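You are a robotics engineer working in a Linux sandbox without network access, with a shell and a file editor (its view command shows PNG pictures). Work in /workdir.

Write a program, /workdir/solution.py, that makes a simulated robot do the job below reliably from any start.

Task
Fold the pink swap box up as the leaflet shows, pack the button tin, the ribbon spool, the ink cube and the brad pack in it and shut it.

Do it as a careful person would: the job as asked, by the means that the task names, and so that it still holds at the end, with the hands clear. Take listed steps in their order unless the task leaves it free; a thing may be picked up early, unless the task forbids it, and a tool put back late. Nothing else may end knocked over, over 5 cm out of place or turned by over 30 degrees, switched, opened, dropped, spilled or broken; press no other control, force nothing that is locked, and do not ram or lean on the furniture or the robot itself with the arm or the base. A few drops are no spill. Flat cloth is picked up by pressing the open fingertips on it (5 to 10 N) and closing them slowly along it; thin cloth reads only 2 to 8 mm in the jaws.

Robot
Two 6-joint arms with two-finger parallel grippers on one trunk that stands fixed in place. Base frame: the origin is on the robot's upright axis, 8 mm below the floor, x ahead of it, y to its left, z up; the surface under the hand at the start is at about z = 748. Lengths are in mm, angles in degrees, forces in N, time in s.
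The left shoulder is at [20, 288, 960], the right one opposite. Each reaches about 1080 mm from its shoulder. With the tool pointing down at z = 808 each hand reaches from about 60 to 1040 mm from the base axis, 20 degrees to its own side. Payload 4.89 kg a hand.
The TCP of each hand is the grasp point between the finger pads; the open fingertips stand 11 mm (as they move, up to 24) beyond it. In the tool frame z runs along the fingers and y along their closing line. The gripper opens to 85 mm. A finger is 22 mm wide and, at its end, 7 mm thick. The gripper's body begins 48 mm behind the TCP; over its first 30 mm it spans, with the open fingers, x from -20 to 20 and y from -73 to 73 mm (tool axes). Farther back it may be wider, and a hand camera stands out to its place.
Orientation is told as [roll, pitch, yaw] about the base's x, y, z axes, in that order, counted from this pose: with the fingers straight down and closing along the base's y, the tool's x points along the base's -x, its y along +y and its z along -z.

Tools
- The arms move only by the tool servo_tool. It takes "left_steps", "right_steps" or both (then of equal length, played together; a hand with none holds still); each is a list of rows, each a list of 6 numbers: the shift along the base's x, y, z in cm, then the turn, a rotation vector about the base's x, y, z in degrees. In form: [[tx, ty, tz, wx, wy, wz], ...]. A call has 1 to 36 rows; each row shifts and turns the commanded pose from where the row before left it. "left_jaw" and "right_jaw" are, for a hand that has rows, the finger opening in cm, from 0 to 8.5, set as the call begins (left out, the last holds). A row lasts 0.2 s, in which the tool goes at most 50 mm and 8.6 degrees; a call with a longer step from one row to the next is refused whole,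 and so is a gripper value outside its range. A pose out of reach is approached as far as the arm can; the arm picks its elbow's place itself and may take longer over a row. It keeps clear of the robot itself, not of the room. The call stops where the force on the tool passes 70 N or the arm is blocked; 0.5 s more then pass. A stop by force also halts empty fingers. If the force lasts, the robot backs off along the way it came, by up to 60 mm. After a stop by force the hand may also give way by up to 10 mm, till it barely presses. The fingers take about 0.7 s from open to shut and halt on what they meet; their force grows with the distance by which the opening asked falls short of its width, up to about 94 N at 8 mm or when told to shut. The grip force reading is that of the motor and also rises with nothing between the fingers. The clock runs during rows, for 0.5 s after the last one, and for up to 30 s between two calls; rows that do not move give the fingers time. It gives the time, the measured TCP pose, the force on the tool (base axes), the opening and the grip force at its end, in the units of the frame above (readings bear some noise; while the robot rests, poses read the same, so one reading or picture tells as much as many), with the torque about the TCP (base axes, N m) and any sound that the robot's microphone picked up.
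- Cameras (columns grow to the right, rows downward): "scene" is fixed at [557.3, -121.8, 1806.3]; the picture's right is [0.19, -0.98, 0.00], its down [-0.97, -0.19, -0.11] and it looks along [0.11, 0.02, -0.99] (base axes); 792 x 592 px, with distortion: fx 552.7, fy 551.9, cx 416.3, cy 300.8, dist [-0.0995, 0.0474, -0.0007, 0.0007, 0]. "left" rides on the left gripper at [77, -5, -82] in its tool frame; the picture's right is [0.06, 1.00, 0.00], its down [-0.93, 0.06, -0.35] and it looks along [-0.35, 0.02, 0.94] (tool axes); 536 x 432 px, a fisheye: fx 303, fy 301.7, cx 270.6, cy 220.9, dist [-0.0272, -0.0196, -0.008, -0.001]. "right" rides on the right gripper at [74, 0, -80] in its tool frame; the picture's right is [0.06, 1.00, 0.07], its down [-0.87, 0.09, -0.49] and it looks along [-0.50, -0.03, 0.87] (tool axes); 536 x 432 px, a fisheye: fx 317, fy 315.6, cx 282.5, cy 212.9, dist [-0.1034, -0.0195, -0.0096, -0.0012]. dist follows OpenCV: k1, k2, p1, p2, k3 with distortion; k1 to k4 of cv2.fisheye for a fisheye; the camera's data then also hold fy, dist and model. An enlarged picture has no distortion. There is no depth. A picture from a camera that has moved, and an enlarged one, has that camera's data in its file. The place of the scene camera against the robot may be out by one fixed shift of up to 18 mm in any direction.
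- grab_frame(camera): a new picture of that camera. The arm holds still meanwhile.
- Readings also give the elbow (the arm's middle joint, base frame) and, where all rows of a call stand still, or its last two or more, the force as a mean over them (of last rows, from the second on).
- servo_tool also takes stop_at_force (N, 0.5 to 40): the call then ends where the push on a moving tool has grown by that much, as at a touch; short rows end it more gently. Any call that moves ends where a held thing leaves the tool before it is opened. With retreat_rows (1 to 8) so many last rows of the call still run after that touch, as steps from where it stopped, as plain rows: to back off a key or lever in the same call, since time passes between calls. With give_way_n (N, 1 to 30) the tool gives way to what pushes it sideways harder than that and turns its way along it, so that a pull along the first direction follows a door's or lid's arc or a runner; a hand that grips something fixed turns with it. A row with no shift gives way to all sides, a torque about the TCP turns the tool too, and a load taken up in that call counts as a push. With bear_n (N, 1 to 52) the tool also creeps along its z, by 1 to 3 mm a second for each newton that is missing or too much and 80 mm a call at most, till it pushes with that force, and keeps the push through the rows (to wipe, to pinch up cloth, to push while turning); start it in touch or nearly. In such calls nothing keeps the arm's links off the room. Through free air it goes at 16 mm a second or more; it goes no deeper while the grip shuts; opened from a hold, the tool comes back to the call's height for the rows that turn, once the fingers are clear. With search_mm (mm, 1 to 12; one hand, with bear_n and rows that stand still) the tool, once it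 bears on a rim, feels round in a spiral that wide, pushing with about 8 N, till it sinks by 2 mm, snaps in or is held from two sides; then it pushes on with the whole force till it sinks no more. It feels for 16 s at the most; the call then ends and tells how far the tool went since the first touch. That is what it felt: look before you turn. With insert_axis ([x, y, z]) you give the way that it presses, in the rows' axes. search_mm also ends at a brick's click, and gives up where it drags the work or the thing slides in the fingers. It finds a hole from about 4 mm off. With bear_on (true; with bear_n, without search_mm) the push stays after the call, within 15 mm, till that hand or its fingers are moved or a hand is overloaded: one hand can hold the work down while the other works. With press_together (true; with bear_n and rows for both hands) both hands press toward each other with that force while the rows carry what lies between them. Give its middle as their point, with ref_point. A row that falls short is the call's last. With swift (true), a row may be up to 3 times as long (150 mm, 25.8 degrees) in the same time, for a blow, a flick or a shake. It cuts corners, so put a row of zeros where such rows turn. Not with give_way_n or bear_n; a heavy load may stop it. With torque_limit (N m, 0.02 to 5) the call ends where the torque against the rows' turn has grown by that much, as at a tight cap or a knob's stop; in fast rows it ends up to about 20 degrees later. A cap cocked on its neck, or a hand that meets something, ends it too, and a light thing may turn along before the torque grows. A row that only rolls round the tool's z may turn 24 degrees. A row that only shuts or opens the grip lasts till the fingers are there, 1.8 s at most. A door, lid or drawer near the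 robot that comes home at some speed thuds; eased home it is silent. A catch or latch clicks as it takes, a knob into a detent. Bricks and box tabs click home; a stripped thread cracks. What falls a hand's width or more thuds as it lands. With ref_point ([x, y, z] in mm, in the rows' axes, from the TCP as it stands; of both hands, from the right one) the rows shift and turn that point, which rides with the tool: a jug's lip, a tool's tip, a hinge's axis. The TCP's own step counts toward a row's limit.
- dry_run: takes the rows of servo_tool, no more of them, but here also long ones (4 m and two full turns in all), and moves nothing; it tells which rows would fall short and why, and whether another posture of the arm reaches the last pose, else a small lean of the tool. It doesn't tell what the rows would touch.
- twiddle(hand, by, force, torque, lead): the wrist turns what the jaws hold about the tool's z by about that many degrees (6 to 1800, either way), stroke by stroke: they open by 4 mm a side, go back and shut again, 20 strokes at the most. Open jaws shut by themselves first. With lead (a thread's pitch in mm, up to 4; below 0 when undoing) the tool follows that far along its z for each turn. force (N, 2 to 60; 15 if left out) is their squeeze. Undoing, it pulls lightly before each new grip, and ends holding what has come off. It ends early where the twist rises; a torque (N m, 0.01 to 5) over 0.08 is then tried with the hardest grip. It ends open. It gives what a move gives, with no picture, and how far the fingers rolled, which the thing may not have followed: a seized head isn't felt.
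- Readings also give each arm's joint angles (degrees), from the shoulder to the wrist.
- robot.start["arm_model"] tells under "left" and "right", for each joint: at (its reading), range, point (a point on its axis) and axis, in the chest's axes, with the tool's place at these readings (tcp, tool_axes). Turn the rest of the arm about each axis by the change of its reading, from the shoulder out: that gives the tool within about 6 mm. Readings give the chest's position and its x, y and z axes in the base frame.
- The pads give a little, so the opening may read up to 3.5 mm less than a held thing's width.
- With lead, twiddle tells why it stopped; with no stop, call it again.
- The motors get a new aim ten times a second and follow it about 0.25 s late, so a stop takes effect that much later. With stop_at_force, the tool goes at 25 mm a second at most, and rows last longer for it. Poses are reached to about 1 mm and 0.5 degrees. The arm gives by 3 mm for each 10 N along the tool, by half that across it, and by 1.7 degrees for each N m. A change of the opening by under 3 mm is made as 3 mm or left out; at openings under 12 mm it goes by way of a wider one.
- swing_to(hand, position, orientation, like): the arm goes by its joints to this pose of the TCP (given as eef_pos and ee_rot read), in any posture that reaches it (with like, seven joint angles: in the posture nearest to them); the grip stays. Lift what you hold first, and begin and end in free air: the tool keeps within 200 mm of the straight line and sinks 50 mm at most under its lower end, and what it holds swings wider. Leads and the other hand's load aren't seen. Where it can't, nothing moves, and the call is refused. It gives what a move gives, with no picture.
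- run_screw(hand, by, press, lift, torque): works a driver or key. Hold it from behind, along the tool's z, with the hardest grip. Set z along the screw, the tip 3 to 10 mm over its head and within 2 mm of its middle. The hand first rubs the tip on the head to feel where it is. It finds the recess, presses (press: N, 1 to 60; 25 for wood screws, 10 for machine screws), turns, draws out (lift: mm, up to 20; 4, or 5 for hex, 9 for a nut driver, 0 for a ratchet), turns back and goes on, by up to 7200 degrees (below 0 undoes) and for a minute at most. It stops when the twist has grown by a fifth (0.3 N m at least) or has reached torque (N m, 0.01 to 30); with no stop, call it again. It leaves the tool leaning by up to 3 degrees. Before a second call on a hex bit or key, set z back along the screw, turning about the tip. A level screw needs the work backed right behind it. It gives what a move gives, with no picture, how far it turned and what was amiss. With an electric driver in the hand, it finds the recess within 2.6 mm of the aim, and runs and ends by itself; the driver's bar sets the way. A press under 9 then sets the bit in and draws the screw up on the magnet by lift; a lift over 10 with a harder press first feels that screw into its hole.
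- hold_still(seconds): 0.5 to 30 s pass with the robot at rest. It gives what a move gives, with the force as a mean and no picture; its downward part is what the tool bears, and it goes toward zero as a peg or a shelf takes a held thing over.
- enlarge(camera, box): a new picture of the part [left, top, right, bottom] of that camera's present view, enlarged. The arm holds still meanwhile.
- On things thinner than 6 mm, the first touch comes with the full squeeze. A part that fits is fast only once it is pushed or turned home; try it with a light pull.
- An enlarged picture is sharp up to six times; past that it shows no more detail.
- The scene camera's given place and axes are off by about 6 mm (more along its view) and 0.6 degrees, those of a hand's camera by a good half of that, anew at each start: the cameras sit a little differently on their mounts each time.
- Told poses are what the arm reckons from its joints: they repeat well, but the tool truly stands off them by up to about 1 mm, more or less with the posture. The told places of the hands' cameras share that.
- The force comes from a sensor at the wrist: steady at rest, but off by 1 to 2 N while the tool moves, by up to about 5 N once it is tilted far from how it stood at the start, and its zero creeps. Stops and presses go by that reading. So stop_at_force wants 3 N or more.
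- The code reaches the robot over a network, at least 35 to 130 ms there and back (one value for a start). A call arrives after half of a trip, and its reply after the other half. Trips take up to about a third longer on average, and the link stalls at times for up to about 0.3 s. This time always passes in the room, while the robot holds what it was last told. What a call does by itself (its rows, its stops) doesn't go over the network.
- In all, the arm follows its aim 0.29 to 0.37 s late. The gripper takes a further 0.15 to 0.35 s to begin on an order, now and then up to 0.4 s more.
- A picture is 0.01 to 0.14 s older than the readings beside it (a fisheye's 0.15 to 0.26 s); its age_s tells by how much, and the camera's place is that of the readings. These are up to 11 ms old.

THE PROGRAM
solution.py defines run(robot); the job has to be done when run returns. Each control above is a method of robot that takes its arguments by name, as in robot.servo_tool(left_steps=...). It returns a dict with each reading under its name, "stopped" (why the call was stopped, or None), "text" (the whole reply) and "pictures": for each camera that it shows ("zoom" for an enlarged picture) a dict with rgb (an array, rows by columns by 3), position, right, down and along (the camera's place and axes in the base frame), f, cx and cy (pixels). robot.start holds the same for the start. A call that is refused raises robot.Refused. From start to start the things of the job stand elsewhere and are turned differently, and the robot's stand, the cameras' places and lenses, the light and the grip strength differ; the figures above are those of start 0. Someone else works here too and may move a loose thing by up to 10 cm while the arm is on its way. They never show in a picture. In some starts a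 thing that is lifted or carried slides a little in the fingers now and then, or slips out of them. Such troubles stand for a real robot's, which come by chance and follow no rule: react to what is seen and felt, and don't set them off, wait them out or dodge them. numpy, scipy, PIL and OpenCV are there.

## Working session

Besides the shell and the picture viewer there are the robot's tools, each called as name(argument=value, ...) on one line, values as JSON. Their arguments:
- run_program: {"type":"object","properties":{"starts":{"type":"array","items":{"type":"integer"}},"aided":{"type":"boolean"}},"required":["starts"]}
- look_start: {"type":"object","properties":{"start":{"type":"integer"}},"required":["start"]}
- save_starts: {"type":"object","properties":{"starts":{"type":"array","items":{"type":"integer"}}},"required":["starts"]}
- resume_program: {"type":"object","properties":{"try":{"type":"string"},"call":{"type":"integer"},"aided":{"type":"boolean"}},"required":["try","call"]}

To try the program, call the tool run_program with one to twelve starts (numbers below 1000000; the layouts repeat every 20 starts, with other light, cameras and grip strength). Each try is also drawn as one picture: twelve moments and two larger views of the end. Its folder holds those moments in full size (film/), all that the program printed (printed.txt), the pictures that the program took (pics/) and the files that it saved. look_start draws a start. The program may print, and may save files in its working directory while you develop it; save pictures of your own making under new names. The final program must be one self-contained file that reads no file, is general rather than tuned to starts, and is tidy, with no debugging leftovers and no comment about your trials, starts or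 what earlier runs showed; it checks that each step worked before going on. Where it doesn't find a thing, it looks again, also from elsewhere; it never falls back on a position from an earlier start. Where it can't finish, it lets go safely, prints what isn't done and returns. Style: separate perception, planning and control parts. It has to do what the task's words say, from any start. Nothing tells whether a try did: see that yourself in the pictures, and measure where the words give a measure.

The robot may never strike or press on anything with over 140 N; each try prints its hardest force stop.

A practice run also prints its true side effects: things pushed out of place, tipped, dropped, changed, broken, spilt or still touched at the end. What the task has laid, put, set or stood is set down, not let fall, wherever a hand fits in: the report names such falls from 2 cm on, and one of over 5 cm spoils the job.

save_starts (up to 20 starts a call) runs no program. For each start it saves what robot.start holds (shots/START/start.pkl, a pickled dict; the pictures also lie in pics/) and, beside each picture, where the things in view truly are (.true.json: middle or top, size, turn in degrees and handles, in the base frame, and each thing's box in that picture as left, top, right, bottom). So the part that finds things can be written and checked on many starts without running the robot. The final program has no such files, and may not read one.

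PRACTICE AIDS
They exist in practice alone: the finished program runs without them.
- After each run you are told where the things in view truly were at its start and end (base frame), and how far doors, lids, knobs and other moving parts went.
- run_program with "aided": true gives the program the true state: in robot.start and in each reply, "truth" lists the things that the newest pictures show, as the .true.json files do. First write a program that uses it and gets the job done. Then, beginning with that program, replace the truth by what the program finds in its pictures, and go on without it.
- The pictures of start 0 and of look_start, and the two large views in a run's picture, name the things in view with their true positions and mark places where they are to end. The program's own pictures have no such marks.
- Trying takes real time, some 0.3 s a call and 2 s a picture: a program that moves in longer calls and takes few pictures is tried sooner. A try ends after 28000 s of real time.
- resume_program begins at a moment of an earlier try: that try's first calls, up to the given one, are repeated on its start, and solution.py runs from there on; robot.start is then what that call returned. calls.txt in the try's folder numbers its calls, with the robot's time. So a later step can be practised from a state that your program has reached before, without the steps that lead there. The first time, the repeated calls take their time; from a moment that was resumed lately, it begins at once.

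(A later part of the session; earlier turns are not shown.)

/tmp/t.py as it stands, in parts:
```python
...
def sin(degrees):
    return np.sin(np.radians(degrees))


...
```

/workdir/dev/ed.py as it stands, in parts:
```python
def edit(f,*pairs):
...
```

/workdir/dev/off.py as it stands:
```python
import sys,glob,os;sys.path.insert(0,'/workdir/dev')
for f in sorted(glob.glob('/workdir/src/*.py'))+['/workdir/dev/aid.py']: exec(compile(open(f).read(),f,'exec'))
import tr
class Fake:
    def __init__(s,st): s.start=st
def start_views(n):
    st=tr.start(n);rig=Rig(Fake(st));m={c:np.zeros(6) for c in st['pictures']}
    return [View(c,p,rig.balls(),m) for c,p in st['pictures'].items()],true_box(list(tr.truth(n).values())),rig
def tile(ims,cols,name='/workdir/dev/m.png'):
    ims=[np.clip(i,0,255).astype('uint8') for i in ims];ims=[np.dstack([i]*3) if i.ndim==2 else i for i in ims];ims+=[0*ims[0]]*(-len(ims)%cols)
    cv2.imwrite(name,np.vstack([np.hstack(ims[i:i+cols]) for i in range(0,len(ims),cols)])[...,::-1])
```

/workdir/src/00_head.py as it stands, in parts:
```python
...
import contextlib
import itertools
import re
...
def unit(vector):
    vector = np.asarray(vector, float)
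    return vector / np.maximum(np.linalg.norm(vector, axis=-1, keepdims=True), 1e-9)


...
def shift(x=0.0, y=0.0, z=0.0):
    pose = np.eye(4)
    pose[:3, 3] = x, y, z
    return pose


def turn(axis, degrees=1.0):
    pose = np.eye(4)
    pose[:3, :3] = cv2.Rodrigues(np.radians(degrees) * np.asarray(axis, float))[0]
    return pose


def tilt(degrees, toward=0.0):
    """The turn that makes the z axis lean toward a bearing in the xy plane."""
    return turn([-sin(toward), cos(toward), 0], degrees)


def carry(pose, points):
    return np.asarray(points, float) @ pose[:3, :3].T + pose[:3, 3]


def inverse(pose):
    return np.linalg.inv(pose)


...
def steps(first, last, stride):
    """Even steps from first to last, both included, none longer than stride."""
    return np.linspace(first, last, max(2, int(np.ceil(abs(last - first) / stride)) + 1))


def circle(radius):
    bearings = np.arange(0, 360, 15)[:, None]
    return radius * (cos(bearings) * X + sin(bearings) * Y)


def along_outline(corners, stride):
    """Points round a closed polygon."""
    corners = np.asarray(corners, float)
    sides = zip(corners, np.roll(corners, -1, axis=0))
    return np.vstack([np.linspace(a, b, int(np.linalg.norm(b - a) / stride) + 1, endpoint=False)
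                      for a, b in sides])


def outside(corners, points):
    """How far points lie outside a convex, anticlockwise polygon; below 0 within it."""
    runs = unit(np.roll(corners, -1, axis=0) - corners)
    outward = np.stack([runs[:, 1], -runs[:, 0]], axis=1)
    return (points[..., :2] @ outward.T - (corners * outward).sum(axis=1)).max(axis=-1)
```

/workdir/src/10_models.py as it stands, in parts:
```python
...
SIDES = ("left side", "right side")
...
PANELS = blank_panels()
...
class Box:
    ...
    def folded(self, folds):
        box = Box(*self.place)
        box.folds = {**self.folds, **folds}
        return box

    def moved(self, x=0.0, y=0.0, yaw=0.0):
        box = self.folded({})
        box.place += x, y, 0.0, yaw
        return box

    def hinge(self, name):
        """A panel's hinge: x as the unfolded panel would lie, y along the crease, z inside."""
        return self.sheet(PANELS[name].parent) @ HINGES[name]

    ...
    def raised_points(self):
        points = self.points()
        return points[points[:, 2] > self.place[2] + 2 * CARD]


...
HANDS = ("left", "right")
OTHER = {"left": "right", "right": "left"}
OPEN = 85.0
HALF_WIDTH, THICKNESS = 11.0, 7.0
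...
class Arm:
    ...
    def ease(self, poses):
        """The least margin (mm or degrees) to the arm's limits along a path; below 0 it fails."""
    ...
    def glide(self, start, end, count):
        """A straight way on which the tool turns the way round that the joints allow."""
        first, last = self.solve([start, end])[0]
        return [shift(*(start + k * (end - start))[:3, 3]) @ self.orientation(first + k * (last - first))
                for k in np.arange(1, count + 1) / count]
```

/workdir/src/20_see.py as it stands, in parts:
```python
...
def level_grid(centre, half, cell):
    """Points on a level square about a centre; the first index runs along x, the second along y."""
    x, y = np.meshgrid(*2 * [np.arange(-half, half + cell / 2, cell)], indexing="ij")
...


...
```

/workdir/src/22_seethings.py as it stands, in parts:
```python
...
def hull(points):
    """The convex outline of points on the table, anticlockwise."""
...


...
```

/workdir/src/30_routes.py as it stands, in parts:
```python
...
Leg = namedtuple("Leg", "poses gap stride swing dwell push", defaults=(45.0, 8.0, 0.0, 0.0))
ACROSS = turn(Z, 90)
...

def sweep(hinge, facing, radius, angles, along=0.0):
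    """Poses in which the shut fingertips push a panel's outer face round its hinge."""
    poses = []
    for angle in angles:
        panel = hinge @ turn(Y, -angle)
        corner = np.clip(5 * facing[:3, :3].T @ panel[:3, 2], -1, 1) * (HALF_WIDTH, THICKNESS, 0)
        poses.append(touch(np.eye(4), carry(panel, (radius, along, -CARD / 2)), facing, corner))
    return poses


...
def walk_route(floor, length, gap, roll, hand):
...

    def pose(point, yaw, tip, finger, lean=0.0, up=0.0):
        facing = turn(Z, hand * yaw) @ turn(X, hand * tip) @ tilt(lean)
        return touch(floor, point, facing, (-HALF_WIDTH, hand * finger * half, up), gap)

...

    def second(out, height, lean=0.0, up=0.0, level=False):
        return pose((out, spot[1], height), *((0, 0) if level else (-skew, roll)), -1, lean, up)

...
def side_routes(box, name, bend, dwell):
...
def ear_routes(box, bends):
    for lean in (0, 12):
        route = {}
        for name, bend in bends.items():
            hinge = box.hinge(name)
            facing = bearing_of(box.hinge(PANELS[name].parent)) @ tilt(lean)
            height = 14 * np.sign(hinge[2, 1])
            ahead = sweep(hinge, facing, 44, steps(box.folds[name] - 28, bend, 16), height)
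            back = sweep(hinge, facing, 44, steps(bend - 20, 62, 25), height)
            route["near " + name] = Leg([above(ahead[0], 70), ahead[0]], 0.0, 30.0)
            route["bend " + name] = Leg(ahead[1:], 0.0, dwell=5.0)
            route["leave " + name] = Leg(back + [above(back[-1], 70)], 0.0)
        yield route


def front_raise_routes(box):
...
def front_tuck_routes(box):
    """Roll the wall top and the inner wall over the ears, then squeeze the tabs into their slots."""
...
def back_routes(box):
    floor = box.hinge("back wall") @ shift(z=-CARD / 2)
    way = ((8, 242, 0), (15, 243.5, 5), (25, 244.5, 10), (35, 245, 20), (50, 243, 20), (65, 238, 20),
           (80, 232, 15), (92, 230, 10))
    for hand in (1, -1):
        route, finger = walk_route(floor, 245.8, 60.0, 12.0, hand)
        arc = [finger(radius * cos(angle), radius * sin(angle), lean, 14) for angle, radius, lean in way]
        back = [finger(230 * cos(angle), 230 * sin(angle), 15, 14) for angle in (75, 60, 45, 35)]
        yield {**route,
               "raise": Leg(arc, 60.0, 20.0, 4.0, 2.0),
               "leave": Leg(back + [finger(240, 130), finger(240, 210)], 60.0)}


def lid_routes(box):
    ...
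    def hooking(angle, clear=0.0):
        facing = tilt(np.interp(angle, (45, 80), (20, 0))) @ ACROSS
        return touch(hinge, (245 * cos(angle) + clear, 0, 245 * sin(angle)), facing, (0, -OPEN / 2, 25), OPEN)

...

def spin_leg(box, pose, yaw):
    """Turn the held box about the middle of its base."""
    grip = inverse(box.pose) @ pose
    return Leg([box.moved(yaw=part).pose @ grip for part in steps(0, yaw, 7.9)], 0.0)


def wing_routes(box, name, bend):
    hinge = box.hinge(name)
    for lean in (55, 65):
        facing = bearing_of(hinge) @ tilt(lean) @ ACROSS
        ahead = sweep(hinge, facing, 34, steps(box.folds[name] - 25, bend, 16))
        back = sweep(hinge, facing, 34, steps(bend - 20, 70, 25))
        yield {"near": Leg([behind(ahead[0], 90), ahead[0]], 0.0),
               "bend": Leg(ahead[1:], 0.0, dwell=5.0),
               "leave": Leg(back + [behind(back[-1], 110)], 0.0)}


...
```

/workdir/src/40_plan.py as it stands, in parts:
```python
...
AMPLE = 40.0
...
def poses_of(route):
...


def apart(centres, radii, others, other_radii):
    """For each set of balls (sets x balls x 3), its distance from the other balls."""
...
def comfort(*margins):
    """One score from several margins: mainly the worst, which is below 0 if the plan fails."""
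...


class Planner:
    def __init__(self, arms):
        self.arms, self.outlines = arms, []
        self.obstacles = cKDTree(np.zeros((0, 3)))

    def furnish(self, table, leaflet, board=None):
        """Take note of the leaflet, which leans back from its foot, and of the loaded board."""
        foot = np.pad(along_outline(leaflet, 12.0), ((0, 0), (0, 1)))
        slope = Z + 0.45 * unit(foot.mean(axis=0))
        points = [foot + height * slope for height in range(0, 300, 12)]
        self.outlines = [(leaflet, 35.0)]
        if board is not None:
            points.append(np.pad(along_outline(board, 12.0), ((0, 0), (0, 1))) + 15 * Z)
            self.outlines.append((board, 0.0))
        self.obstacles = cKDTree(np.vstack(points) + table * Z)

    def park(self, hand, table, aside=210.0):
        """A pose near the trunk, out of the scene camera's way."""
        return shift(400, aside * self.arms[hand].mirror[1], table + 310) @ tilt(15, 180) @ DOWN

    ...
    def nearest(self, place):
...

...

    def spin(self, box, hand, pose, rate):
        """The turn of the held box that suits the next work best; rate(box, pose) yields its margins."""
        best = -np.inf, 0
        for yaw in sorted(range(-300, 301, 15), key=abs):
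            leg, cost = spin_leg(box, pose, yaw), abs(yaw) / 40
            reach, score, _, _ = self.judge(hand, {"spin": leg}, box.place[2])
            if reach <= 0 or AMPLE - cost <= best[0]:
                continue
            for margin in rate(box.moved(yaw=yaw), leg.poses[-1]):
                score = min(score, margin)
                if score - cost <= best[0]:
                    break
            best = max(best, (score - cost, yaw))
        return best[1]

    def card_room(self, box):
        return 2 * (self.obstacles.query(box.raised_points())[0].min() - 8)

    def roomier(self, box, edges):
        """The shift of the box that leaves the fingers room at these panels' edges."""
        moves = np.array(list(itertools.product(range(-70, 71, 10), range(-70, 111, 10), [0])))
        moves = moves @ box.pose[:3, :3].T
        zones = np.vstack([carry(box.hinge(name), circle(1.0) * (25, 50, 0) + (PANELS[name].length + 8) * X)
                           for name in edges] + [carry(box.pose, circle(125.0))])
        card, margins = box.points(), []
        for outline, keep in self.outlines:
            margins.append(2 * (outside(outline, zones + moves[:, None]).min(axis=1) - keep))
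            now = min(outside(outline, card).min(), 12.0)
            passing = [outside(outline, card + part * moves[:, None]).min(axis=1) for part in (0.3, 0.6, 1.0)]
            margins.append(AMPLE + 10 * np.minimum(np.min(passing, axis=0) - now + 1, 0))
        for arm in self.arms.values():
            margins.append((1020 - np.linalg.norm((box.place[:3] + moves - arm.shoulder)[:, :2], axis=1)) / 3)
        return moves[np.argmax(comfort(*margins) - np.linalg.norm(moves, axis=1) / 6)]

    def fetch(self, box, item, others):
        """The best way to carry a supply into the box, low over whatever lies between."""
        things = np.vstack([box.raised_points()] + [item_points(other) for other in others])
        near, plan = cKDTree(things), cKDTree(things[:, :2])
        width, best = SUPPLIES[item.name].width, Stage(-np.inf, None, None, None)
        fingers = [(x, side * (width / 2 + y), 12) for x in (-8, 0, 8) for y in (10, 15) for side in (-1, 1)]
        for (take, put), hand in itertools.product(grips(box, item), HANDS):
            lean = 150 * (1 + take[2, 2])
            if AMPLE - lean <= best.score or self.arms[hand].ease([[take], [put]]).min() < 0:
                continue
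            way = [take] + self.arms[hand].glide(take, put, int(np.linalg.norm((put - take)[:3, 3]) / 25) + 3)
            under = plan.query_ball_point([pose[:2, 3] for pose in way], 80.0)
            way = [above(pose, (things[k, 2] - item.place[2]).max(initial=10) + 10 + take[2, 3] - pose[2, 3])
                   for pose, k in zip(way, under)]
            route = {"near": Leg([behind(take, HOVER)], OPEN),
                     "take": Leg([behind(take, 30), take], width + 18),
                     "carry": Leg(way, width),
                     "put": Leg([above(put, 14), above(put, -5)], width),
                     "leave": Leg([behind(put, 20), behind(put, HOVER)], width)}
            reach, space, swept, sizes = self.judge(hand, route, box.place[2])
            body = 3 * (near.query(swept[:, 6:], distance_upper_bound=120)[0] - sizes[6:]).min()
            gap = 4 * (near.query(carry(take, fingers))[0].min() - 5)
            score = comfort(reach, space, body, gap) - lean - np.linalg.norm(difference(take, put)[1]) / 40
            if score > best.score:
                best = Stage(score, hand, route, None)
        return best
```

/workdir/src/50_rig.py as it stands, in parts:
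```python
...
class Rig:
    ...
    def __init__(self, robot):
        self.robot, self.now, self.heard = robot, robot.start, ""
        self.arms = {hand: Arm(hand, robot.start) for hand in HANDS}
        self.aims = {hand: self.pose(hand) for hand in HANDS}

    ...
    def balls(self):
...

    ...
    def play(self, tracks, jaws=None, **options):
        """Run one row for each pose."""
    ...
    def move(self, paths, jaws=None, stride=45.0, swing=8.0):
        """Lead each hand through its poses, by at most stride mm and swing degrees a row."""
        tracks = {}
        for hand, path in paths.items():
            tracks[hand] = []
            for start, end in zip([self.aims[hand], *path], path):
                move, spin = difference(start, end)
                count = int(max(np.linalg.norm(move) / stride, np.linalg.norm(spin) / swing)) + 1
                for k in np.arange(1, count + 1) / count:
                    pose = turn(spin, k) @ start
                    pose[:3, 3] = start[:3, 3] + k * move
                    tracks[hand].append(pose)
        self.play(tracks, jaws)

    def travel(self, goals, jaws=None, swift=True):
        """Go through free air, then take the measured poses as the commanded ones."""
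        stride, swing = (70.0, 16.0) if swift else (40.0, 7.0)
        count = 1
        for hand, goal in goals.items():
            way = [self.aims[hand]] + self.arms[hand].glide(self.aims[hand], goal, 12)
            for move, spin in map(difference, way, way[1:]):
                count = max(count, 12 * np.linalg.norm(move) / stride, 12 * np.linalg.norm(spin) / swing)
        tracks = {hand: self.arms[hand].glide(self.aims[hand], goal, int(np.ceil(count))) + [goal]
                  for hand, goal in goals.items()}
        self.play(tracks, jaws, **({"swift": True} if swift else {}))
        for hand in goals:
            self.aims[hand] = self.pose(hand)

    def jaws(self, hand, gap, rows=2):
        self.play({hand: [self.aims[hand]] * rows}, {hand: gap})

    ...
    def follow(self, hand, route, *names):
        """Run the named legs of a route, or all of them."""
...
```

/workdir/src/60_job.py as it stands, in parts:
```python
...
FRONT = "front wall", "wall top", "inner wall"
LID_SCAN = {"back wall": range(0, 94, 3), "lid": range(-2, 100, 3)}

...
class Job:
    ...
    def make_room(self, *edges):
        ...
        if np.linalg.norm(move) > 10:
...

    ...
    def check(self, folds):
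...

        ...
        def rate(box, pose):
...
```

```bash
    # ---- moves that several steps share

    def drag(self, move):
        """Slide the box by a fingertip on its base, which also tells the table's height."""
        hand = self.planner.nearest(self.box.place)
        spot = carry(self.box.pose, (0, 20, CARD))
        pose = self.planner.overhead(hand, spot, 0, fingertip(0))
        self.rig.travel({hand: above(pose, HOVER), OTHER[hand]: self.planner.home(OTHER[hand], spot, 330)},
                        {hand: 0.0})
        self.rig.press(hand, pose, 8.0)
        height = self.rig.pose(hand)[2, 3] - fingertip(0) - CARD
        self.rig.move({hand: [shift(*move) @ self.rig.aims[hand]]}, stride=10.0)
        self.rig.move({hand: [above(self.rig.aims[hand], 12), above(self.rig.aims[hand], HOVER)]})
        self.bench.box = self.box.moved(*move[:2])
        return height

    def make_room(self, *edges):
        move = self.planner.roomier(self.box, edges)
        if np.linalg.norm(move) > 10:
            self.drag(move)
            self.bench.look()

    def take_places(self, routes, holds, keep_off, depth=14.0):
        """One hand pins the box down while the other comes to the start of the best route."""
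        stage = self.planner.pair(self.box, either_way(routes), holds, keep_off)
        if stage.score < -12:
            raise Blocked("the arms have no room for it")
        worker, holder, first = stage.worker, OTHER[stage.worker], next(iter(stage.route.values()))
        self.rig.travel({worker: first.poses[0], holder: above(stage.hold, HOVER)},
                        {worker: first.gap, holder: 0.0})
        correction = self.bench.glance(HANDS)
        stage = stage._replace(route=corrected(stage.route, correction), hold=correction @ stage.hold)
        self.rig.press(holder, stage.hold, depth)
        return stage

    def release(self, stage):
        self.rig.move({OTHER[stage.worker]: [above(stage.hold, 5), above(stage.hold, HOVER)]})

    def work(self, routes, *passing):
        """Run one of the routes on the pinned box, whose panels pass through the given folds."""
        keep_off = np.vstack([self.box.folded(folds).raised_points() for folds in ({}, *passing)])
        stage = self.take_places(routes, base_holds(self.box), keep_off)
        self.rig.follow(stage.worker, stage.route)
        self.release(stage)
        return stage.worker

    def check(self, folds):
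        self.expect(folds)
        self.bench.look(*self.unsure)
        return self.box.folds

    # ---- the steps

    def get_ready(self, tries):
        self.unsure = []
        self.bench.find_blank()
        scene = self.bench.survey()
        self.bench.look()
        self.box.place[2] = self.drag(np.zeros(3))
        self.bench.calibrate()
        board = find_board(scene, self.box, self.bench.items.values())
        self.planner.furnish(self.bench.table, self.bench.leaflet, board)
        self.make_room(*SIDES, "inner wall")
        return True

    def raise_side(self, side, tries):
        self.unsure = [{side: ANY_FOLD}]
        again = self.box.folds[side] > 60
        if tries and not again:
            self.make_room(side)
        self.work(side_routes(self.box, side, 167 + 3 * again, 6.0 + 4 * again), {side: 90}, {side: 160})
        return self.check({side: 93.0})[side] > 88

    def fold_ears(self, side, tries):
        ears = [name for name in EARS if PANELS[name].parent == side]
        self.unsure = [{name: ANY_FOLD} for name in ears]
        bends = {name: 150 + 8 * (self.box.folds[name] > 60) for name in ears if self.box.folds[name] < 80}
        if bends:
            self.work(ear_routes(self.box, bends), *(dict.fromkeys(bends, fold) for fold in (90, 120, 150)))
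        else:
            self.work(side_routes(self.box, side, 99, 3.0))
        folds = self.check(dict.fromkeys(bends, 86.0))
        return min(folds[name] for name in ears) >= 80 and folds[side] > 86.5

    def raise_front(self, tries):
        self.unsure = [{"front wall": range(0, 96, 4), "wall top": range(0, 96, 4)}]
        self.make_room("inner wall")
        self.work(front_raise_routes(self.box), {"front wall": 90}, {"front wall": 90, "wall top": 80})
        return self.check({"front wall": 50.0, "wall top": 38.0})["front wall"] > 35

    def lock_front(self, tries):
        self.unsure = [{"front wall": range(42, 96, 4), "wall top": (range(36, 90, 12)),
                        "inner wall": range(0, 100, 8)}]
        self.work(front_tuck_routes(self.box), *(dict(zip(FRONT, (90, 90, fold))) for fold in (0, 45)))
        folds = self.check(dict(zip(FRONT, (90.0, 84.0, 96.0))))
        return folds["front wall"] > 84

    def raise_back(self, tries):
        self.unsure = [{"back wall": range(0, 64, 2), "lid": range(-4, 24, 2)}]
        self.make_room("flap")
        self.work(back_routes(self.box), {"back wall": 85, "lid": 15})
        return self.check({"back wall": 34.0, "lid": 2.0})["back wall"] > 22

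    def spin(self, hand, rate):
        yaw = self.planner.spin(self.box, hand, self.rig.aims[hand], rate)
        self.rig.follow(hand, {"spin": spin_leg(self.box, self.rig.aims[hand], yaw)})
        self.bench.box = self.box.moved(yaw=yaw)

    def shape_lid(self, tries):
        """One hand holds the lid upright and turns the box so that the other can get at each wing."""
        self.unsure = [LID_SCAN] + [{name: ANY_FOLD} for name in (*WINGS, "flap")]
        if self.box.folds["flap"] < 40:
            hand = self.work(lid_routes(self.box), UPRIGHT)
            if self.rig.gap(hand) < 1.0:
                raise Blocked("the fingers missed the lid")
            self.bench.box = self.box.moved(*(-9 * self.box.pose[:2, 1]))
            self.expect({"back wall": 80.0, "lid": 10.0})
            self.bench.go({OTHER[hand]: self.planner.home(OTHER[hand], self.box.place, 330)})
            for wing in WINGS:
                self.fold_wing(hand, wing)
            self.fold_flap(hand)
        return self.check(LID_AT_REST)["flap"] >= 40

    def fold_wing(self, hand, wing):
        worker = OTHER[hand]

        def stage(box, pose, bend=163):
            return self.planner.beside(box, either_way(wing_routes(box, wing, bend)), worker, pose)

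        for bend in (163, 168, 171):
            if self.box.folds[wing] > 87:
                return
            self.spin(hand, lambda box, pose: [stage(box, pose).score])
            route = stage(self.box, self.rig.aims[hand], bend).route
            self.rig.travel({worker: route["near"].poses[0]}, {worker: 0.0})
            self.rig.follow(worker, route)
            self.expect({wing: 91.0})
            self.bench.look({wing: ANY_FOLD}, hands=[worker], back=330)
        if self.box.folds[wing] < 80:
            raise Blocked(f"the {wing} does not stay folded")

    def fold_flap(self, hand):
        def stage(box, pose):
            return self.planner.pair(box, [flap_bend_route(box, pose)], base_holds(box), box.raised_points(), [hand])

        def rate(box, pose):
            rest = box.folded(LID_AT_REST)
            yield self.planner.card_room(rest)
            yield stage(box, pose).score
            yield self.planner.pair(rest, either_way(shut_routes(rest)), wall_holds(rest), np.zeros((0, 3))).score

        self.spin(hand, rate)
        self.bench.look(hands=[OTHER[hand]], back=330)
        best = stage(self.box, self.rig.aims[hand])
        self.rig.travel({OTHER[hand]: above(best.hold, HOVER)}, {OTHER[hand]: 0.0})
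        self.rig.press(OTHER[hand], best.hold, 14.0)
        self.rig.follow(hand, best.route)
        self.release(best)

    def pack(self, name, tries):
        self.unsure = []
        self.planner.furnish(self.bench.table, self.bench.leaflet)
        if tries:
            self.bench.survey()
        hand, route = self.hover_over(name)
        self.rig.move({hand: route["take"].poses[:1] * 2}, {hand: route["take"].gap})
        if self.rig.lower(hand, route["take"].poses[1], 6.0):
            raise Blocked(f"the fingers met something on their way down to the {name}")
        self.rig.grip(hand, SUPPLIES[name].width)
        self.rig.move({hand: route["carry"].poses})
        if not self.rig.holding(hand):
            raise Blocked(f"the {name} slipped out of the fingers")
        self.rig.move({hand: route["put"].poses[:1]}, stride=20.0)
        self.rig.lower(hand, route["put"].poses[1], 4.0)
        self.rig.jaws(hand, self.rig.gap(hand) + 8, 3)
        self.rig.move({hand: route["leave"].poses})
        self.rig.jaws(hand, OPEN)
        slot = route["put"].poses[1][:3, 3]
        return self.bench.spot(name, self.bench.eyes.grab(hand), slot, 25) is not None

    def hover_over(self, name):
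        """Bring a hand over a supply and look again, till it is seen to lie still."""
        for _ in range(4):
            item = self.bench.items[name]
            others = [other for other in self.bench.items.values() if other is not item]
            score, hand, route, _ = self.planner.fetch(self.box, item, others)
            if score < -25:
                raise Blocked(f"no hand can get at the {name}")
            if self.rig.aims[hand][2, 3] < self.bench.table + 200:
                self.rig.move({hand: [above(self.rig.aims[hand], 90)]})
            self.bench.go({hand: above(route["near"].poses[0], 90),
                           OTHER[hand]: self.planner.park(OTHER[hand], self.bench.table, 400)})
            self.rig.move({hand: route["near"].poses * 2})
            seen = self.bench.spot(name, self.bench.eyes.grab(hand), item.place, 140)
            if seen is None:
                raise Blocked(f"the {name} is no longer where it was")
            period = 90 if SUPPLIES[name].width == SUPPLIES[name].length else 180
            twist = (seen.yaw - item.yaw + period / 2) % period - period / 2
            if np.linalg.norm(seen.place - item.place) < 10 and abs(twist) < 12:
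                correction = shift(*seen.place) @ turn(Z, twist) @ shift(*-item.place)
                route["carry"].poses[0] = correction @ route["carry"].poses[0]
                return hand, {**route, **corrected({"take": route["take"]}, correction)}
        raise Blocked(f"the {name} does not lie still")

    def shut(self, tries):
        self.unsure = [LID_SCAN]
        self.bench.look()
        stage = self.take_places(shut_routes(self.box), wall_holds(self.box), np.zeros((0, 3)), 5.0)
        lid, tuck = stage.route, tuck_route(self.box, stage.hold)
        worker, helper = stage.worker, OTHER[stage.worker]
        self.rig.follow(worker, lid, "near", "swing")
        self.rig.follow(helper, tuck, "near", "bend")
        self.rig.play({worker: lid["enter"].poses, helper: tuck["enter"].poses})
        self.rig.follow(helper, tuck, "away")
        self.rig.follow(worker, lid, "down")
        if self.rig.force(worker)[2] > 15:
            raise Blocked("the lid does not go in")
        self.rig.follow(helper, tuck, "press")
        self.rig.follow(worker, lid, "leave")
        self.rig.follow(helper, tuck, "leave")
        folds = self.check({"back wall": 88.0, "lid": 94.0})
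        return folds["back wall"] > 80 and folds["back wall"] + folds["lid"] > 176


def run(robot):
    job = Job(robot)
    steps_left = list(job.steps())
    try:
        while steps_left:
            job.attempt(steps_left[0][1])
            steps_left.pop(0)
        print("The box is folded, packed and shut.")
    except (Trouble, Blocked, robot.Refused) as trouble:
        job.rig.withdraw(job.bench.table + 250)
        print(f"Stopped: {trouble}. Not done: " + "; ".join(name for name, _ in steps_left) + ".")
E
python3 - <<'E'
def edit(f,*pairs):
    s=open(f).read()
    for a,b in pairs:
        assert s.count(a)==1,a
        s=s.replace(a,b)
    open(f,'w').write(s)
edit('/workdir/src/20_see.py',("self.chroma, self.pinkness = chroma(self.rgb), None","self.chroma, self.pink, self.pinkness = chroma(self.rgb), None, None"),
("    def cast(self","""    def tell_pink(self, pink):
        self.pink, self.pinkness = pink, np.clip(1 + (self.chroma - pink) @ PINKWARD, 0, 1)

    def cast(self"""),("class View:","PINKWARD = np.array([3.0, 1.7], np.float32)\n\n\nclass View:"))
edit('/workdir/src/21_seebox.py',("PINKWARD = np.array([3.0, 1.7], np.float32)\n",""))
edit('/workdir/src/22_seethings.py',("view, pink, name","view, name"),(" - pink)[name]"," - view.pink)[name]"))
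edit('/workdir/src/40_plan.py',("    def room(self","""    def nearest(self, place):
        return min(HANDS, key=lambda hand: np.linalg.norm(self.arms[hand].shoulder - place[:3]))

    def overhead(self, hand, place, yaw, height=230.0):
        \"\"\"An upright pose over a place; at yaw 0 the camera is on the shoulder's side.\"\"\"
        way = place[:2] - self.arms[hand].shoulder[:2]
        return shift(*place[:3]) @ shift(z=height) @ turn(Z, atan2(way[1], way[0]) + yaw) @ DOWN

    def room(self"""))
E
cat > dev/ed.py <<'E'
def edit(f,*pairs):
    import glob
    f,=glob.glob('/workdir/src/'+f+'*') if '/' not in f else [f]
    s=open(f).read()
    for p in pairs:
        if len(p)==2:
            assert s.count(p[0])==1,(s.count(p[0]),p[0]);s=s.replace(*p)
        else:
            assert s.count(p[0])==1,(s.count(p[0]),p[0]);i=s.index(p[0]);j=s.index(p[1],i) if p[1] else len(s);s=s[:i]+p[2]+s[j:]
    open(f,'w').write(s)
E
cat > dev/mock2.py <<'E'
exec(open('/workdir/dev/off.py').read())
class Mock:
    class Refused(Exception): pass
    def __init__(s,n):
        s.start=tr.start(n);s.r=dict(s.start,text='',stopped=None);s.rig=Rig(s);s.calls=0;s.log={};s.pics=0
    def bad(s,k,v,lim):
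        if v<lim: s.log[k]=min(s.log.get(k,99),round(v))
    def servo_tool(s,swift=False,**a):
        k=3 if swift else 1;P={h:[s.rig.aims[h]] for h in HANDS};s.calls+=1
        for h in HANDS:
            rows=a.get(h+'_steps')
            if not rows: continue
            assert len(rows)<=36;n=len(rows);P[h]=[]
            for r in rows:
                assert np.linalg.norm(r[:3])<=5*k and np.linalg.norm(r[3:])<=8.6*k,r
                for _ in range(k):
                    p=turn(r[3:],1/k)@s.rig.aims[h];p[:3,3]=s.rig.aims[h][:3,3]+np.array(r[:3])*10/k;s.rig.aims[h]=p;P[h].append(p)
            s.bad('ease',float(s.rig.arms[h].ease(P[h])),-2)
            s.r[h+'_eef_pos']=p[:3,3];s.r[h+'_ee_rot']=Rotation.from_matrix((p@DOWN)[:3,:3]).as_euler('xyz',degrees=True)
            if h+'_jaw' in a: assert 0<=a[h+'_jaw']<=8.5;s.r[h+'_opening']=a[h+'_jaw']*10
        (c,r),(d,q)=B=[s.rig.arms[h].balls(P[h],s.r[h+'_opening']) for h in HANDS]
        s.bad('arms'+'T'*swift,(np.linalg.norm(c[:,:,None]-d[:,None],axis=-1)-r[:,None]-q).min(),5)
        for h,(c,r) in zip(HANDS,B):
            s.bad('obst',(s.job.planner.obstacles.query(c)[0]-r).min(),3)
            if swift and len(P[h])>1: s.bad('cardT',(cKDTree(s.job.box.points()).query(c)[0]-r).min(),8)
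        s.r['t']+=n*.2+.7;return dict(s.r)
    def hold_still(s,seconds): s.r['t']+=seconds;return dict(s.r)
def go(n):
    m=Mock(n);job=m.job=Job(m);b=job.bench;T=tr.truth(n);b.find_blank();first=b.eyes.first['scene'];out=[]
    def grab(*a): m.pics+=1;return first
    b.eyes.grab=grab;G=globals();G['track_box']=lambda box,*a:box;b.glance=lambda h:np.eye(4)
    def survey():
        b.park();b.leaflet=find_leaflet(first,b.box)
        for k in SUPPLIES: b.items[k]=Item(k,np.array([*T[k]['centre'][:2],b.table+6]),T[k]['yaw'])
        return first
    def cal():
        h=job.planner.nearest(b.box.place);b.look()
        for y in (-85,85): b.go({h:job.planner.overhead(h,b.box.place,y),OTHER[h]:job.planner.home(OTHER[h],b.box.place,330)})
    b.survey=survey;b.calibrate=cal
    def spot(k,v,c,half): b.items[k]=b.items[k]._replace(place=np.array([*c[:2],b.table+6]));return b.items[k]
    b.spot=spot;R=job.rig;R.feel=lambda *a:np.zeros(3);R.holding=lambda h:True;R.gap=lambda h:max(2.9,m.r[h+'_opening'])
    R.press=lambda h,p,d:R.move({h:[p]})
    for nm in ('take_places','drag','spin'):
        def w(f,nm):
            def g(*a):
                y=job.box.place[3];r=f(*a);out.append('%s%.0f'%(r.worker[0],r.score) if nm=='take_places' else 'D%s'%(a[0]@job.box.pose[:3,:2]).round().astype(int) if nm=='drag' else 'S%.0f'%(job.box.place[3]-y));return r
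            return g
        setattr(job,nm,w(getattr(job,nm),nm))
    f=job.planner.fetch
    def fetch(*a): r=f(*a);out.append('F%s%.0f'%((r.worker or '-')[0],r.score));return r
    job.planner.fetch=fetch;t=time.time()
    for i,(name,step) in enumerate(job.steps()):
        try: step(0)
        except Blocked as e: out.append('BLOCKED(%s %s)'%(name,e));break
        if m.log: out.append('!%d%s'%(i,m.log));m.log={}
    print(n,' '.join(out[1:]).replace("'",''),'| t=%.0f calls=%d pics=%d cpu=%.0f'%(m.r['t'],m.calls,m.pics,time.time()-t),flush=True)
for n in sys.argv[1:]: go(int(n))
E
export OMP_NUM_THREADS=1 OPENBLAS_NUM_THREADS=1; python3 dev/mock2.py 0
```

```text
Traceback (most recent call last):
  File "/workdir/dev/mock2.py", line 57, in <module>
    for n in sys.argv[1:]: go(int(n))
                           ~~^^^^^^^^
  File "/workdir/dev/mock2.py", line 52, in go
    for i,(name,step) in enumerate(job.steps()):
                         ~~~~~~~~~^^^^^^^^^^^^^
  File "/workdir/src/60_job.py", line 129, in steps
    yield f"raise the {side}", functools.partial(self.raise_side, side)
                               ^^^^^^^^^
NameError: name 'functools' is not defined. Did you forget to import 'functools'?
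```

```bash
cd /workdir && sed -i 's/^import itertools/import functools\nimport itertools/' src/00_head.py; cat > mock.sh <<'E'
#!/bin/bash
export OMP_NUM_THREADS=1 OPENBLAS_NUM_THREADS=1; cd /workdir
echo ${@:-$(seq 0 19)} | xargs -n1 -P2 python3 dev/mock2.py 2>&1 | sort -n
E
chmod +x mock.sh; time ./mock.sh 0 17
```

```text
0 l37 r35 l32 r21 r35 r32 l39 l26 S45 S-75 S30 Fr28 Fr29 Fr27 Fr29 l36 | t=389 calls=182 pics=50 cpu=19
17 D[-30 -70] l37 l20 !2{armsT: -12} l9 l-4 !4{armsT: -55, arms: 2} D[  0 -20] r35 r32 l39 l26 S60 S-150 S90 Fl24 Fl29 Fl27 Fl28 l36 !13{armsT: 0} | t=410 calls=192 pics=56 cpu=11
real	0m19.671s
user	0m30.687s
sys	0m0.634s
```

```bash
cd /workdir && ./mock.sh | sed 's/ calls.*//'
```

```text
0 l37 r35 l32 r21 r35 r32 l39 l26 S45 S-75 S30 Fr28 Fr29 Fr27 Fr29 l36 | t=389
1 r37 l18 r24 !3{armsT: -2} l14 r35 r32 l39 l26 S0 S-120 S75 Fl27 Fl29 !10{armsT: -5} Fl28 Fl28 l36 | t=389
2 l37 r35 l32 r9 r35 r32 l39 l26 S30 S-135 S90 Fr27 Fr29 Fr28 Fr28 l36 | t=392
3 l37 r35 l32 r32 r35 r32 D[-20 -40] l39 l26 S60 S-60 S0 Fl27 Fr29 Fr27 Fl29 l36 !13{armsT: -3} | t=392
4 r37 r35 l31 l12 !4{armsT: -28} r35 r32 l39 l26 S30 S-75 S15 Fr28 Fl29 Fr27 Fl29 l36 !13{armsT: -1} | t=386
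5 l37 r35 l32 r15 r31 r16 l39 l26 S30 S-45 S-15 Fl27 Fr29 Fr28 Fr27 l30 !13{armsT: -10} | t=379
6 l37 r25 l32 r32 l35 l32 BLOCKED(raise the back wall the arms have no room for it) | t=179
7 l37 r35 l32 r15 r35 r32 l39 l26 S15 S-105 S120 Fr28 Fr29 Fr27 Fr28 l36 | t=389
8 l37 r25 l32 r23 l35 l31 r32 r-1 S45 S-135 S45 !8{arms: 3} Fr25 Fr-61 BLOCKED(pack the ribbon spool no hand can get at the ribbon spool) | t=305
9 l37 r35 l30 r32 r35 r32 D[-20 -60] l39 l26 S-135 S150 S0 Fl27 Fl29 Fl27 !11{armsT: -10, arms: 0} Fl28 l36 !13{armsT: -3} | t=403
10 l37 r35 l32 r32 r35 r32 D[-10 -30] l4 BLOCKED(fold the lids wings and flap the arms have no room for it) | t=211
11 l37 r35 l32 r32 l35 l26 r39 r26 S15 S-60 S45 Fr27 Fl28 !10{armsT: -24, arms: -23} Fl27 !11{arms: 5} Fl28 !12{armsT: -50, arms: -47} r36 | t=391
12 l37 r35 l32 r32 r35 l31 BLOCKED(raise the back wall the arms have no room for it) | t=181
13 l37 r35 l20 r32 r28 r31 l39 l26 S-135 S45 S-90 !8{cardT: -9} Fl27 Fr29 Fr27 Fr28 r35 !13{armsT: 5} | t=390
14 l37 r35 l32 r32 r7 r-10 !6{ease: -4} l39 l26 S-165 S135 S60 Fl25 !9{armsT: -48, arms: -34} Fr28 Fr23 Fr27 l26 | t=391
15 r37 l35 r32 l15 r35 r32 l39 l26 S0 S-90 S30 Fr28 Fr29 Fr27 Fr27 l28 !13{armsT: -6} | t=388
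16 D[10 20] r37 l35 r32 l32 r35 r32 l19 l26 S-15 S-75 S15 Fr27 Fr29 Fr28 Fr29 l36 | t=394
17 D[-30 -70] l37 l20 !2{armsT: -12} l9 l-4 !4{armsT: -55, arms: 2} D[  0 -20] r35 r32 l39 l26 S60 S-150 S90 Fl24 Fl29 Fl27 Fl28 l36 !13{armsT: 0} | t=410
18 D[10 80] l24 l35 l-11 !3{ease: -4, arms: -8, armsT: -60} l10 l35 l32 r39 r26 S-90 S0 S0 !8{armsT: -74, arms: -67, cardT: -22, ease: -61} Fr26 Fr29 !10{ease: -5} Fl9 F--inf BLOCKED(pack the brad pack no hand can get at the brad pack) | t=354
19 l37 r35 l7 r32 l35 l32 D[ 20 -70] r31 r26 S60 S-120 S45 Fr27 Fr29 Fr28 Fr28 r36 | t=400
```

```bash
cd /workdir && python3 - <<'E'
exec(open('dev/ed.py').read())
edit('30',
('def sweep(hinge, facing, radius, angles, along=0.0):','def sweep(hinge, facing, radius, angles, along=0.0, thickness=THICKNESS):'),
('* (HALF_WIDTH, THICKNESS, 0)','* (HALF_WIDTH, thickness, 0)'),
('    for lean in (0, 12):\n        route = {}','    for yaw in (0, 45, 90, 135):\n        route = {}'),
('.parent)) @ tilt(lean)','.parent)) @ turn(Z, yaw)'),
('bend, 16), height)','bend, 16), height, 11.0)'),('62, 25), height)','62, 25), height, 11.0)'),
('    way = ((8, 242, 0)','    for hand in','    way = (8, 242), (15, 243.5), (25, 244.5), (35, 245), (50, 243), (65, 238), (80, 232), (92, 230)\n'),
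('radius * sin(angle), lean, 14) for angle, radius, lean in way]','radius * sin(angle), 14) for angle, radius in way]'),
('230 * sin(angle), 15, 14)','230 * sin(angle), 14)'),
('finger, lean=0.0, up=0.0):','finger, up=0.0):'),(' @ turn(X, hand * tip) @ tilt(lean)',' @ turn(X, hand * tip)'),
('height, lean=0.0, up=0.0, level','height, up=0.0, level'),('-1, lean, up)','-1, up)'),
('        facing = tilt(np.interp(angle, (45, 80), (20, 0))) @ ACROSS\n',''),('245 * sin(angle)), facing,','245 * sin(angle)), ACROSS,'),
('def spin_leg','def wing_routes','''def spin_leg(box, pose, yaw, move):
    """Slide the held box, then turn it about the middle of its base."""
    grip = inverse(box.pose) @ pose
    return Leg([box.moved(*move[:2], part).pose @ grip for part in steps(0, yaw, 7.9)], 0.0, 15.0)


'''))
edit('40',
('        self.arms, self.outlines = arms, []','        self.arms, self.outlines, self.ground = arms, [], np.zeros((0, 2))'),
('    def furnish(self, table, leaflet, board=None):','    def park','''    def furnish(self, box, leaflet, board=None):
        """Take note of the leaflet, which leans back from its foot, and of the loaded board.

        The table is known to reach at least round all that lies on it.
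        """
        foot = np.pad(along_outline(leaflet, 12.0), ((0, 0), (0, 1)))
        slope = Z + 0.45 * unit(foot.mean(axis=0))
        points = [foot + height * slope for height in range(0, 300, 12)]
        self.outlines = [(leaflet, 35.0)]
        if board is not None:
            points.append(np.pad(along_outline(board, 12.0), ((0, 0), (0, 1))) + 15 * Z)
            self.outlines.append((board, 0.0))
            self.ground = hull(np.vstack([self.ground, leaflet, board, box.points()[:, :2]]))
        self.obstacles = cKDTree(np.vstack(points) + box.place[2] * Z)

'''),
('def spin(self, box, hand, pose, rate):','def spin(self, box, hand, pose, move, rate):'),
('spin_leg(box, pose, yaw)','spin_leg(box, pose, yaw, move)'),('rate(box.moved(yaw=yaw),','rate(box.moved(*move[:2], yaw),'),
('    def card_room','    def fetch','''    def card_room(self, box):
        """The margin by which the open box keeps off the leaflet and from over the supplies."""
        points = box.raised_points()
        return min(2 * (self.obstacles.query(points)[0].min() - 8), outside(self.outlines[-1][0], points).min() - 25)

    def roomier(self, box, edges=(), choices=(), radius=125.0):
        """The shift of the box that leaves room round it and at some panels' edges.

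        It also brings one route out of each of the choices within a hand's reach.
        """
        moves = level_grid(np.zeros(3), 210, 15).reshape(-1, 3)
        moves = moves[(outside(self.ground, box.place[:3] + moves) < -60) | ~moves.any(axis=1)]
        zones = np.vstack([carry(box.hinge(name), circle(1.0) * (25, 50, 0) + (PANELS[name].length + 8) * X)
                           for name in edges] + [carry(box.pose, circle(radius))])
        card, places = box.points()[::2], box.place[:3] + moves
        margins = [(-outside(self.ground, places) - 45) / 2]
        for outline, keep in self.outlines:
            margins.append(2 * (outside(outline, zones + moves[:, None]).min(axis=1) - keep))
            now = min(outside(outline, card).min(), 12.0)
            passing = [outside(outline, card + part * moves[:, None]).min(axis=1) for part in (0.2, 0.4, 0.7, 1.0)]
            margins.append(AMPLE + 10 * np.minimum(np.min(passing, axis=0) - now + 1, 0))
        margins += [(1000 - np.linalg.norm((places - arm.shoulder)[:, :2], axis=1)) / 3 for arm in self.arms.values()]
        shifts = np.array([shift(*move) for move in moves])[:, None]
        for routes in choices:
            margins.append(np.max([1.5 * arm.ease(shifts @ poses_of(route))
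                                   for route in either_way(routes) for arm in self.arms.values()], axis=0))
        return moves[np.argmax(comfort(*margins) - np.linalg.norm(moves, axis=1) / 8 - 4 * moves.any(axis=1))]

'''),
('''            lean = 150 * (1 + take[2, 2])
            if AMPLE - lean <=''','''            cost = 150 * (1 + take[2, 2]) + 6 * (hand != self.nearest(item.place))
            if AMPLE - cost <='''),
('''            score = comfort(reach, space, body, gap) - lean''','''            parked = self.arms[OTHER[hand]].balls([self.park(OTHER[hand], box.place[2], 480)], OPEN)
            score = comfort(reach, space, body, gap, apart(*parked, swept, sizes)[0]) - cost'''),
)
edit('50',
('        count = 1\n','        self.play(tracks, jaws, **(','''        tracks = {}
        for hand, goal in goals.items():
            way = [self.aims[hand]] + self.arms[hand].glide(self.aims[hand], goal, 12)
            longest = np.linalg.norm(list(map(difference, way, way[1:])), axis=-1).max(axis=0)
            count = int(12 * (longest / (stride, swing)).max()) + 1
            tracks[hand] = self.arms[hand].glide(self.aims[hand], goal, count) + [goal]
        if len(tracks) == 2:
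            tracks = self.in_turn(tracks)
'''),
('    def jaws(self','''    def in_turn(self, tracks):
        """Hold one hand back for as many rows as it takes to keep the arms apart on their ways."""
        tracks = {hand: [self.aims[hand]] + tracks[hand] for hand in HANDS}
        (left, radii), (right, _) = (self.arms[hand].balls(tracks[hand], OPEN) for hand in HANDS)
        gaps = np.array([apart(right, radii, balls, radii) for balls in left])
        rows = np.arange(-len(right), len(left) + len(right))

        def clearance(lag):
            passing = gaps[np.clip(rows, 0, len(left) - 1), np.clip(rows - lag, 0, len(right) - 1)]
            return min(passing.min(), 25) - abs(lag) / 10

        lag = max(range(-len(right), len(left) + 1), key=clearance)
        return {hand: tracks[hand][:1] * delay + tracks[hand][1:] for hand, delay in zip(HANDS, (-lag, lag))}

    def jaws(self'''))
edit('60',
('''    def make_room(self, *edges):
        move = self.planner.roomier(self.box, edges)
        if np.linalg.norm(move) > 10:''','''    def make_room(self, edges, *choices):
        move = self.planner.roomier(self.box, edges, choices)
        if move.any():'''),
('furnish(self.bench.table, self.bench.leaflet, board)','furnish(self.box, self.bench.leaflet, board)'),
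('furnish(self.bench.table, self.bench.leaflet)','furnish(self.box, self.bench.leaflet)'),
('        self.make_room(*SIDES, "inner wall")\n',''),
('''        if tries and not again:
            self.make_room(side)
''','''        flat = [name for name in SIDES if self.box.folds[name] < 60]
        self.make_room(flat, *(side_routes(self.box, name, 167, 0.0) for name in flat))
'''),
('self.make_room("inner wall")','self.make_room(["inner wall"], front_raise_routes(self.box), front_tuck_routes(self.box.folded(FRONT_AT_REST)))'),
('self.check({"front wall": 50.0, "wall top": 38.0})','self.check(FRONT_AT_REST)'),
('LID_SCAN = {','FRONT_AT_REST = {"front wall": 50.0, "wall top": 38.0}\nLID_SCAN = {'),
('self.make_room("flap")','self.make_room(["flap"], back_routes(self.box))'),
('    def spin(self','    def shape_lid','''    def spin(self, hand, rate):
        pose, move = self.rig.aims[hand], self.planner.roomier(self.box, radius=170.0)
        yaw = self.planner.spin(self.box, hand, pose, move, rate)
        self.rig.follow(hand, {"spin": spin_leg(self.box, pose, yaw, move)})
        self.bench.box = self.box.moved(*move[:2], yaw)

'''),
('self.bench.table, 400)','self.bench.table, 480)'))
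E
./mock.sh | sed 's/ calls.*//'
```

```text
0 l37 r35 l20 r24 r35 r32 l39 l26 S45 S-75 S30 Fr28 Fr29 Fr27 Fr29 l36 | t=389
1 r37 l18 r10 l11 r35 r32 l39 l26 S0 S-120 S75 Fr28 Fr29 Fr28 Fr28 l36 | t=390
2 l37 r35 l16 r15 r35 r32 l39 l26 S30 S-135 S90 Fr27 Fr29 Fr28 Fr28 l36 | t=392
3 l37 r35 l24 r24 r35 r32 D[-12 -46] l39 l26 S60 S-60 S0 Fr27 Fr29 Fr27 Fr29 l36 !13{armsT: -4} | t=392
4 r37 r35 l15 l11 !4{armsT: -10} r35 r32 l39 l26 S30 S-75 S15 Fr28 Fr29 Fr27 Fr29 l36 !13{armsT: -2} | t=389
5 l37 r35 l16 r19 r31 r16 l39 r26 S-90 S-60 S75 Fr28 Fr29 Fr27 Fr29 r36 !13{armsT: -4} | t=391
6 D[-14  -5] l37 r35 l24 r24 l35 l32 D[ 24 -24] r38 r26 S-15 S-60 S-75 !8{armsT: -12, cardT: 1} Fr28 Fr29 Fr27 Fr28 r21 !13{armsT: -4} | t=403
7 l37 r35 l16 r17 r35 r32 l39 l26 S15 S-105 S120 Fr28 Fr29 Fr27 Fr28 l36 | t=388
8 D[-14  -5] l37 r35 l24 r24 l35 l32 D[  5 -14] r39 r26 S45 S-135 S-75 !8{armsT: -12, cardT: -13} Fr28 Fr29 Fr28 Fr29 l34 | t=401
9 l37 r35 l24 r24 r35 r32 D[ 22 -72] l39 l26 S75 S-60 S0 !8{armsT: -9} Fr27 Fr29 Fr27 Fr28 l36 !13{armsT: -3} | t=395
10 l37 r35 l24 r24 r35 r32 D[-16 -58] l38 l26 S75 S-60 S0 !8{armsT: -9} Fr28 Fr29 Fr27 Fr29 l36 !13{armsT: -3} | t=394
11 l37 r35 l24 r20 l35 l26 r39 r26 S15 S-60 S45 Fr27 Fr28 Fr27 Fr24 r36 | t=394
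12 l37 r35 l24 r24 r35 l31 D[ 56 -78] r38 r26 S-30 S-75 S0 Fr27 Fr29 Fr27 Fr29 r36 | t=397
13 l37 r35 l21 r24 r28 r31 l38 l26 S-135 S45 S-90 !8{cardT: -9} Fr27 Fr29 Fr27 Fr29 r35 | t=390
14 l37 r35 l20 r24 r7 r-10 !6{ease: -4} l39 r26 S-15 S-135 S60 Fr25 Fr29 Fr25 Fr29 r36 | t=389
15 r37 l35 r15 l15 r35 r32 l39 l26 S0 S-90 S30 Fr28 Fr29 Fr27 Fr27 l28 !13{armsT: -7} | t=388
16 r37 l35 r15 l20 D[14 26] r35 r32 l18 l26 S-15 S285 S0 Fr27 Fr29 Fr28 Fr29 l35 !13{armsT: -2} | t=403
17 D[-29 -69] l37 l20 l9 BLOCKED(fold in the ears of the right side the arms have no room for it) | t=112
18 D[17 95] l24 l35 BLOCKED(fold in the ears of the left side the arms have no room for it) | t=82
19 l37 r35 l10 r24 l35 l32 D[  -8 -117] r39 r26 S60 S-120 S60 Fr28 Fr29 Fr27 Fr28 r26 !13{armsT: -13} | t=401
```

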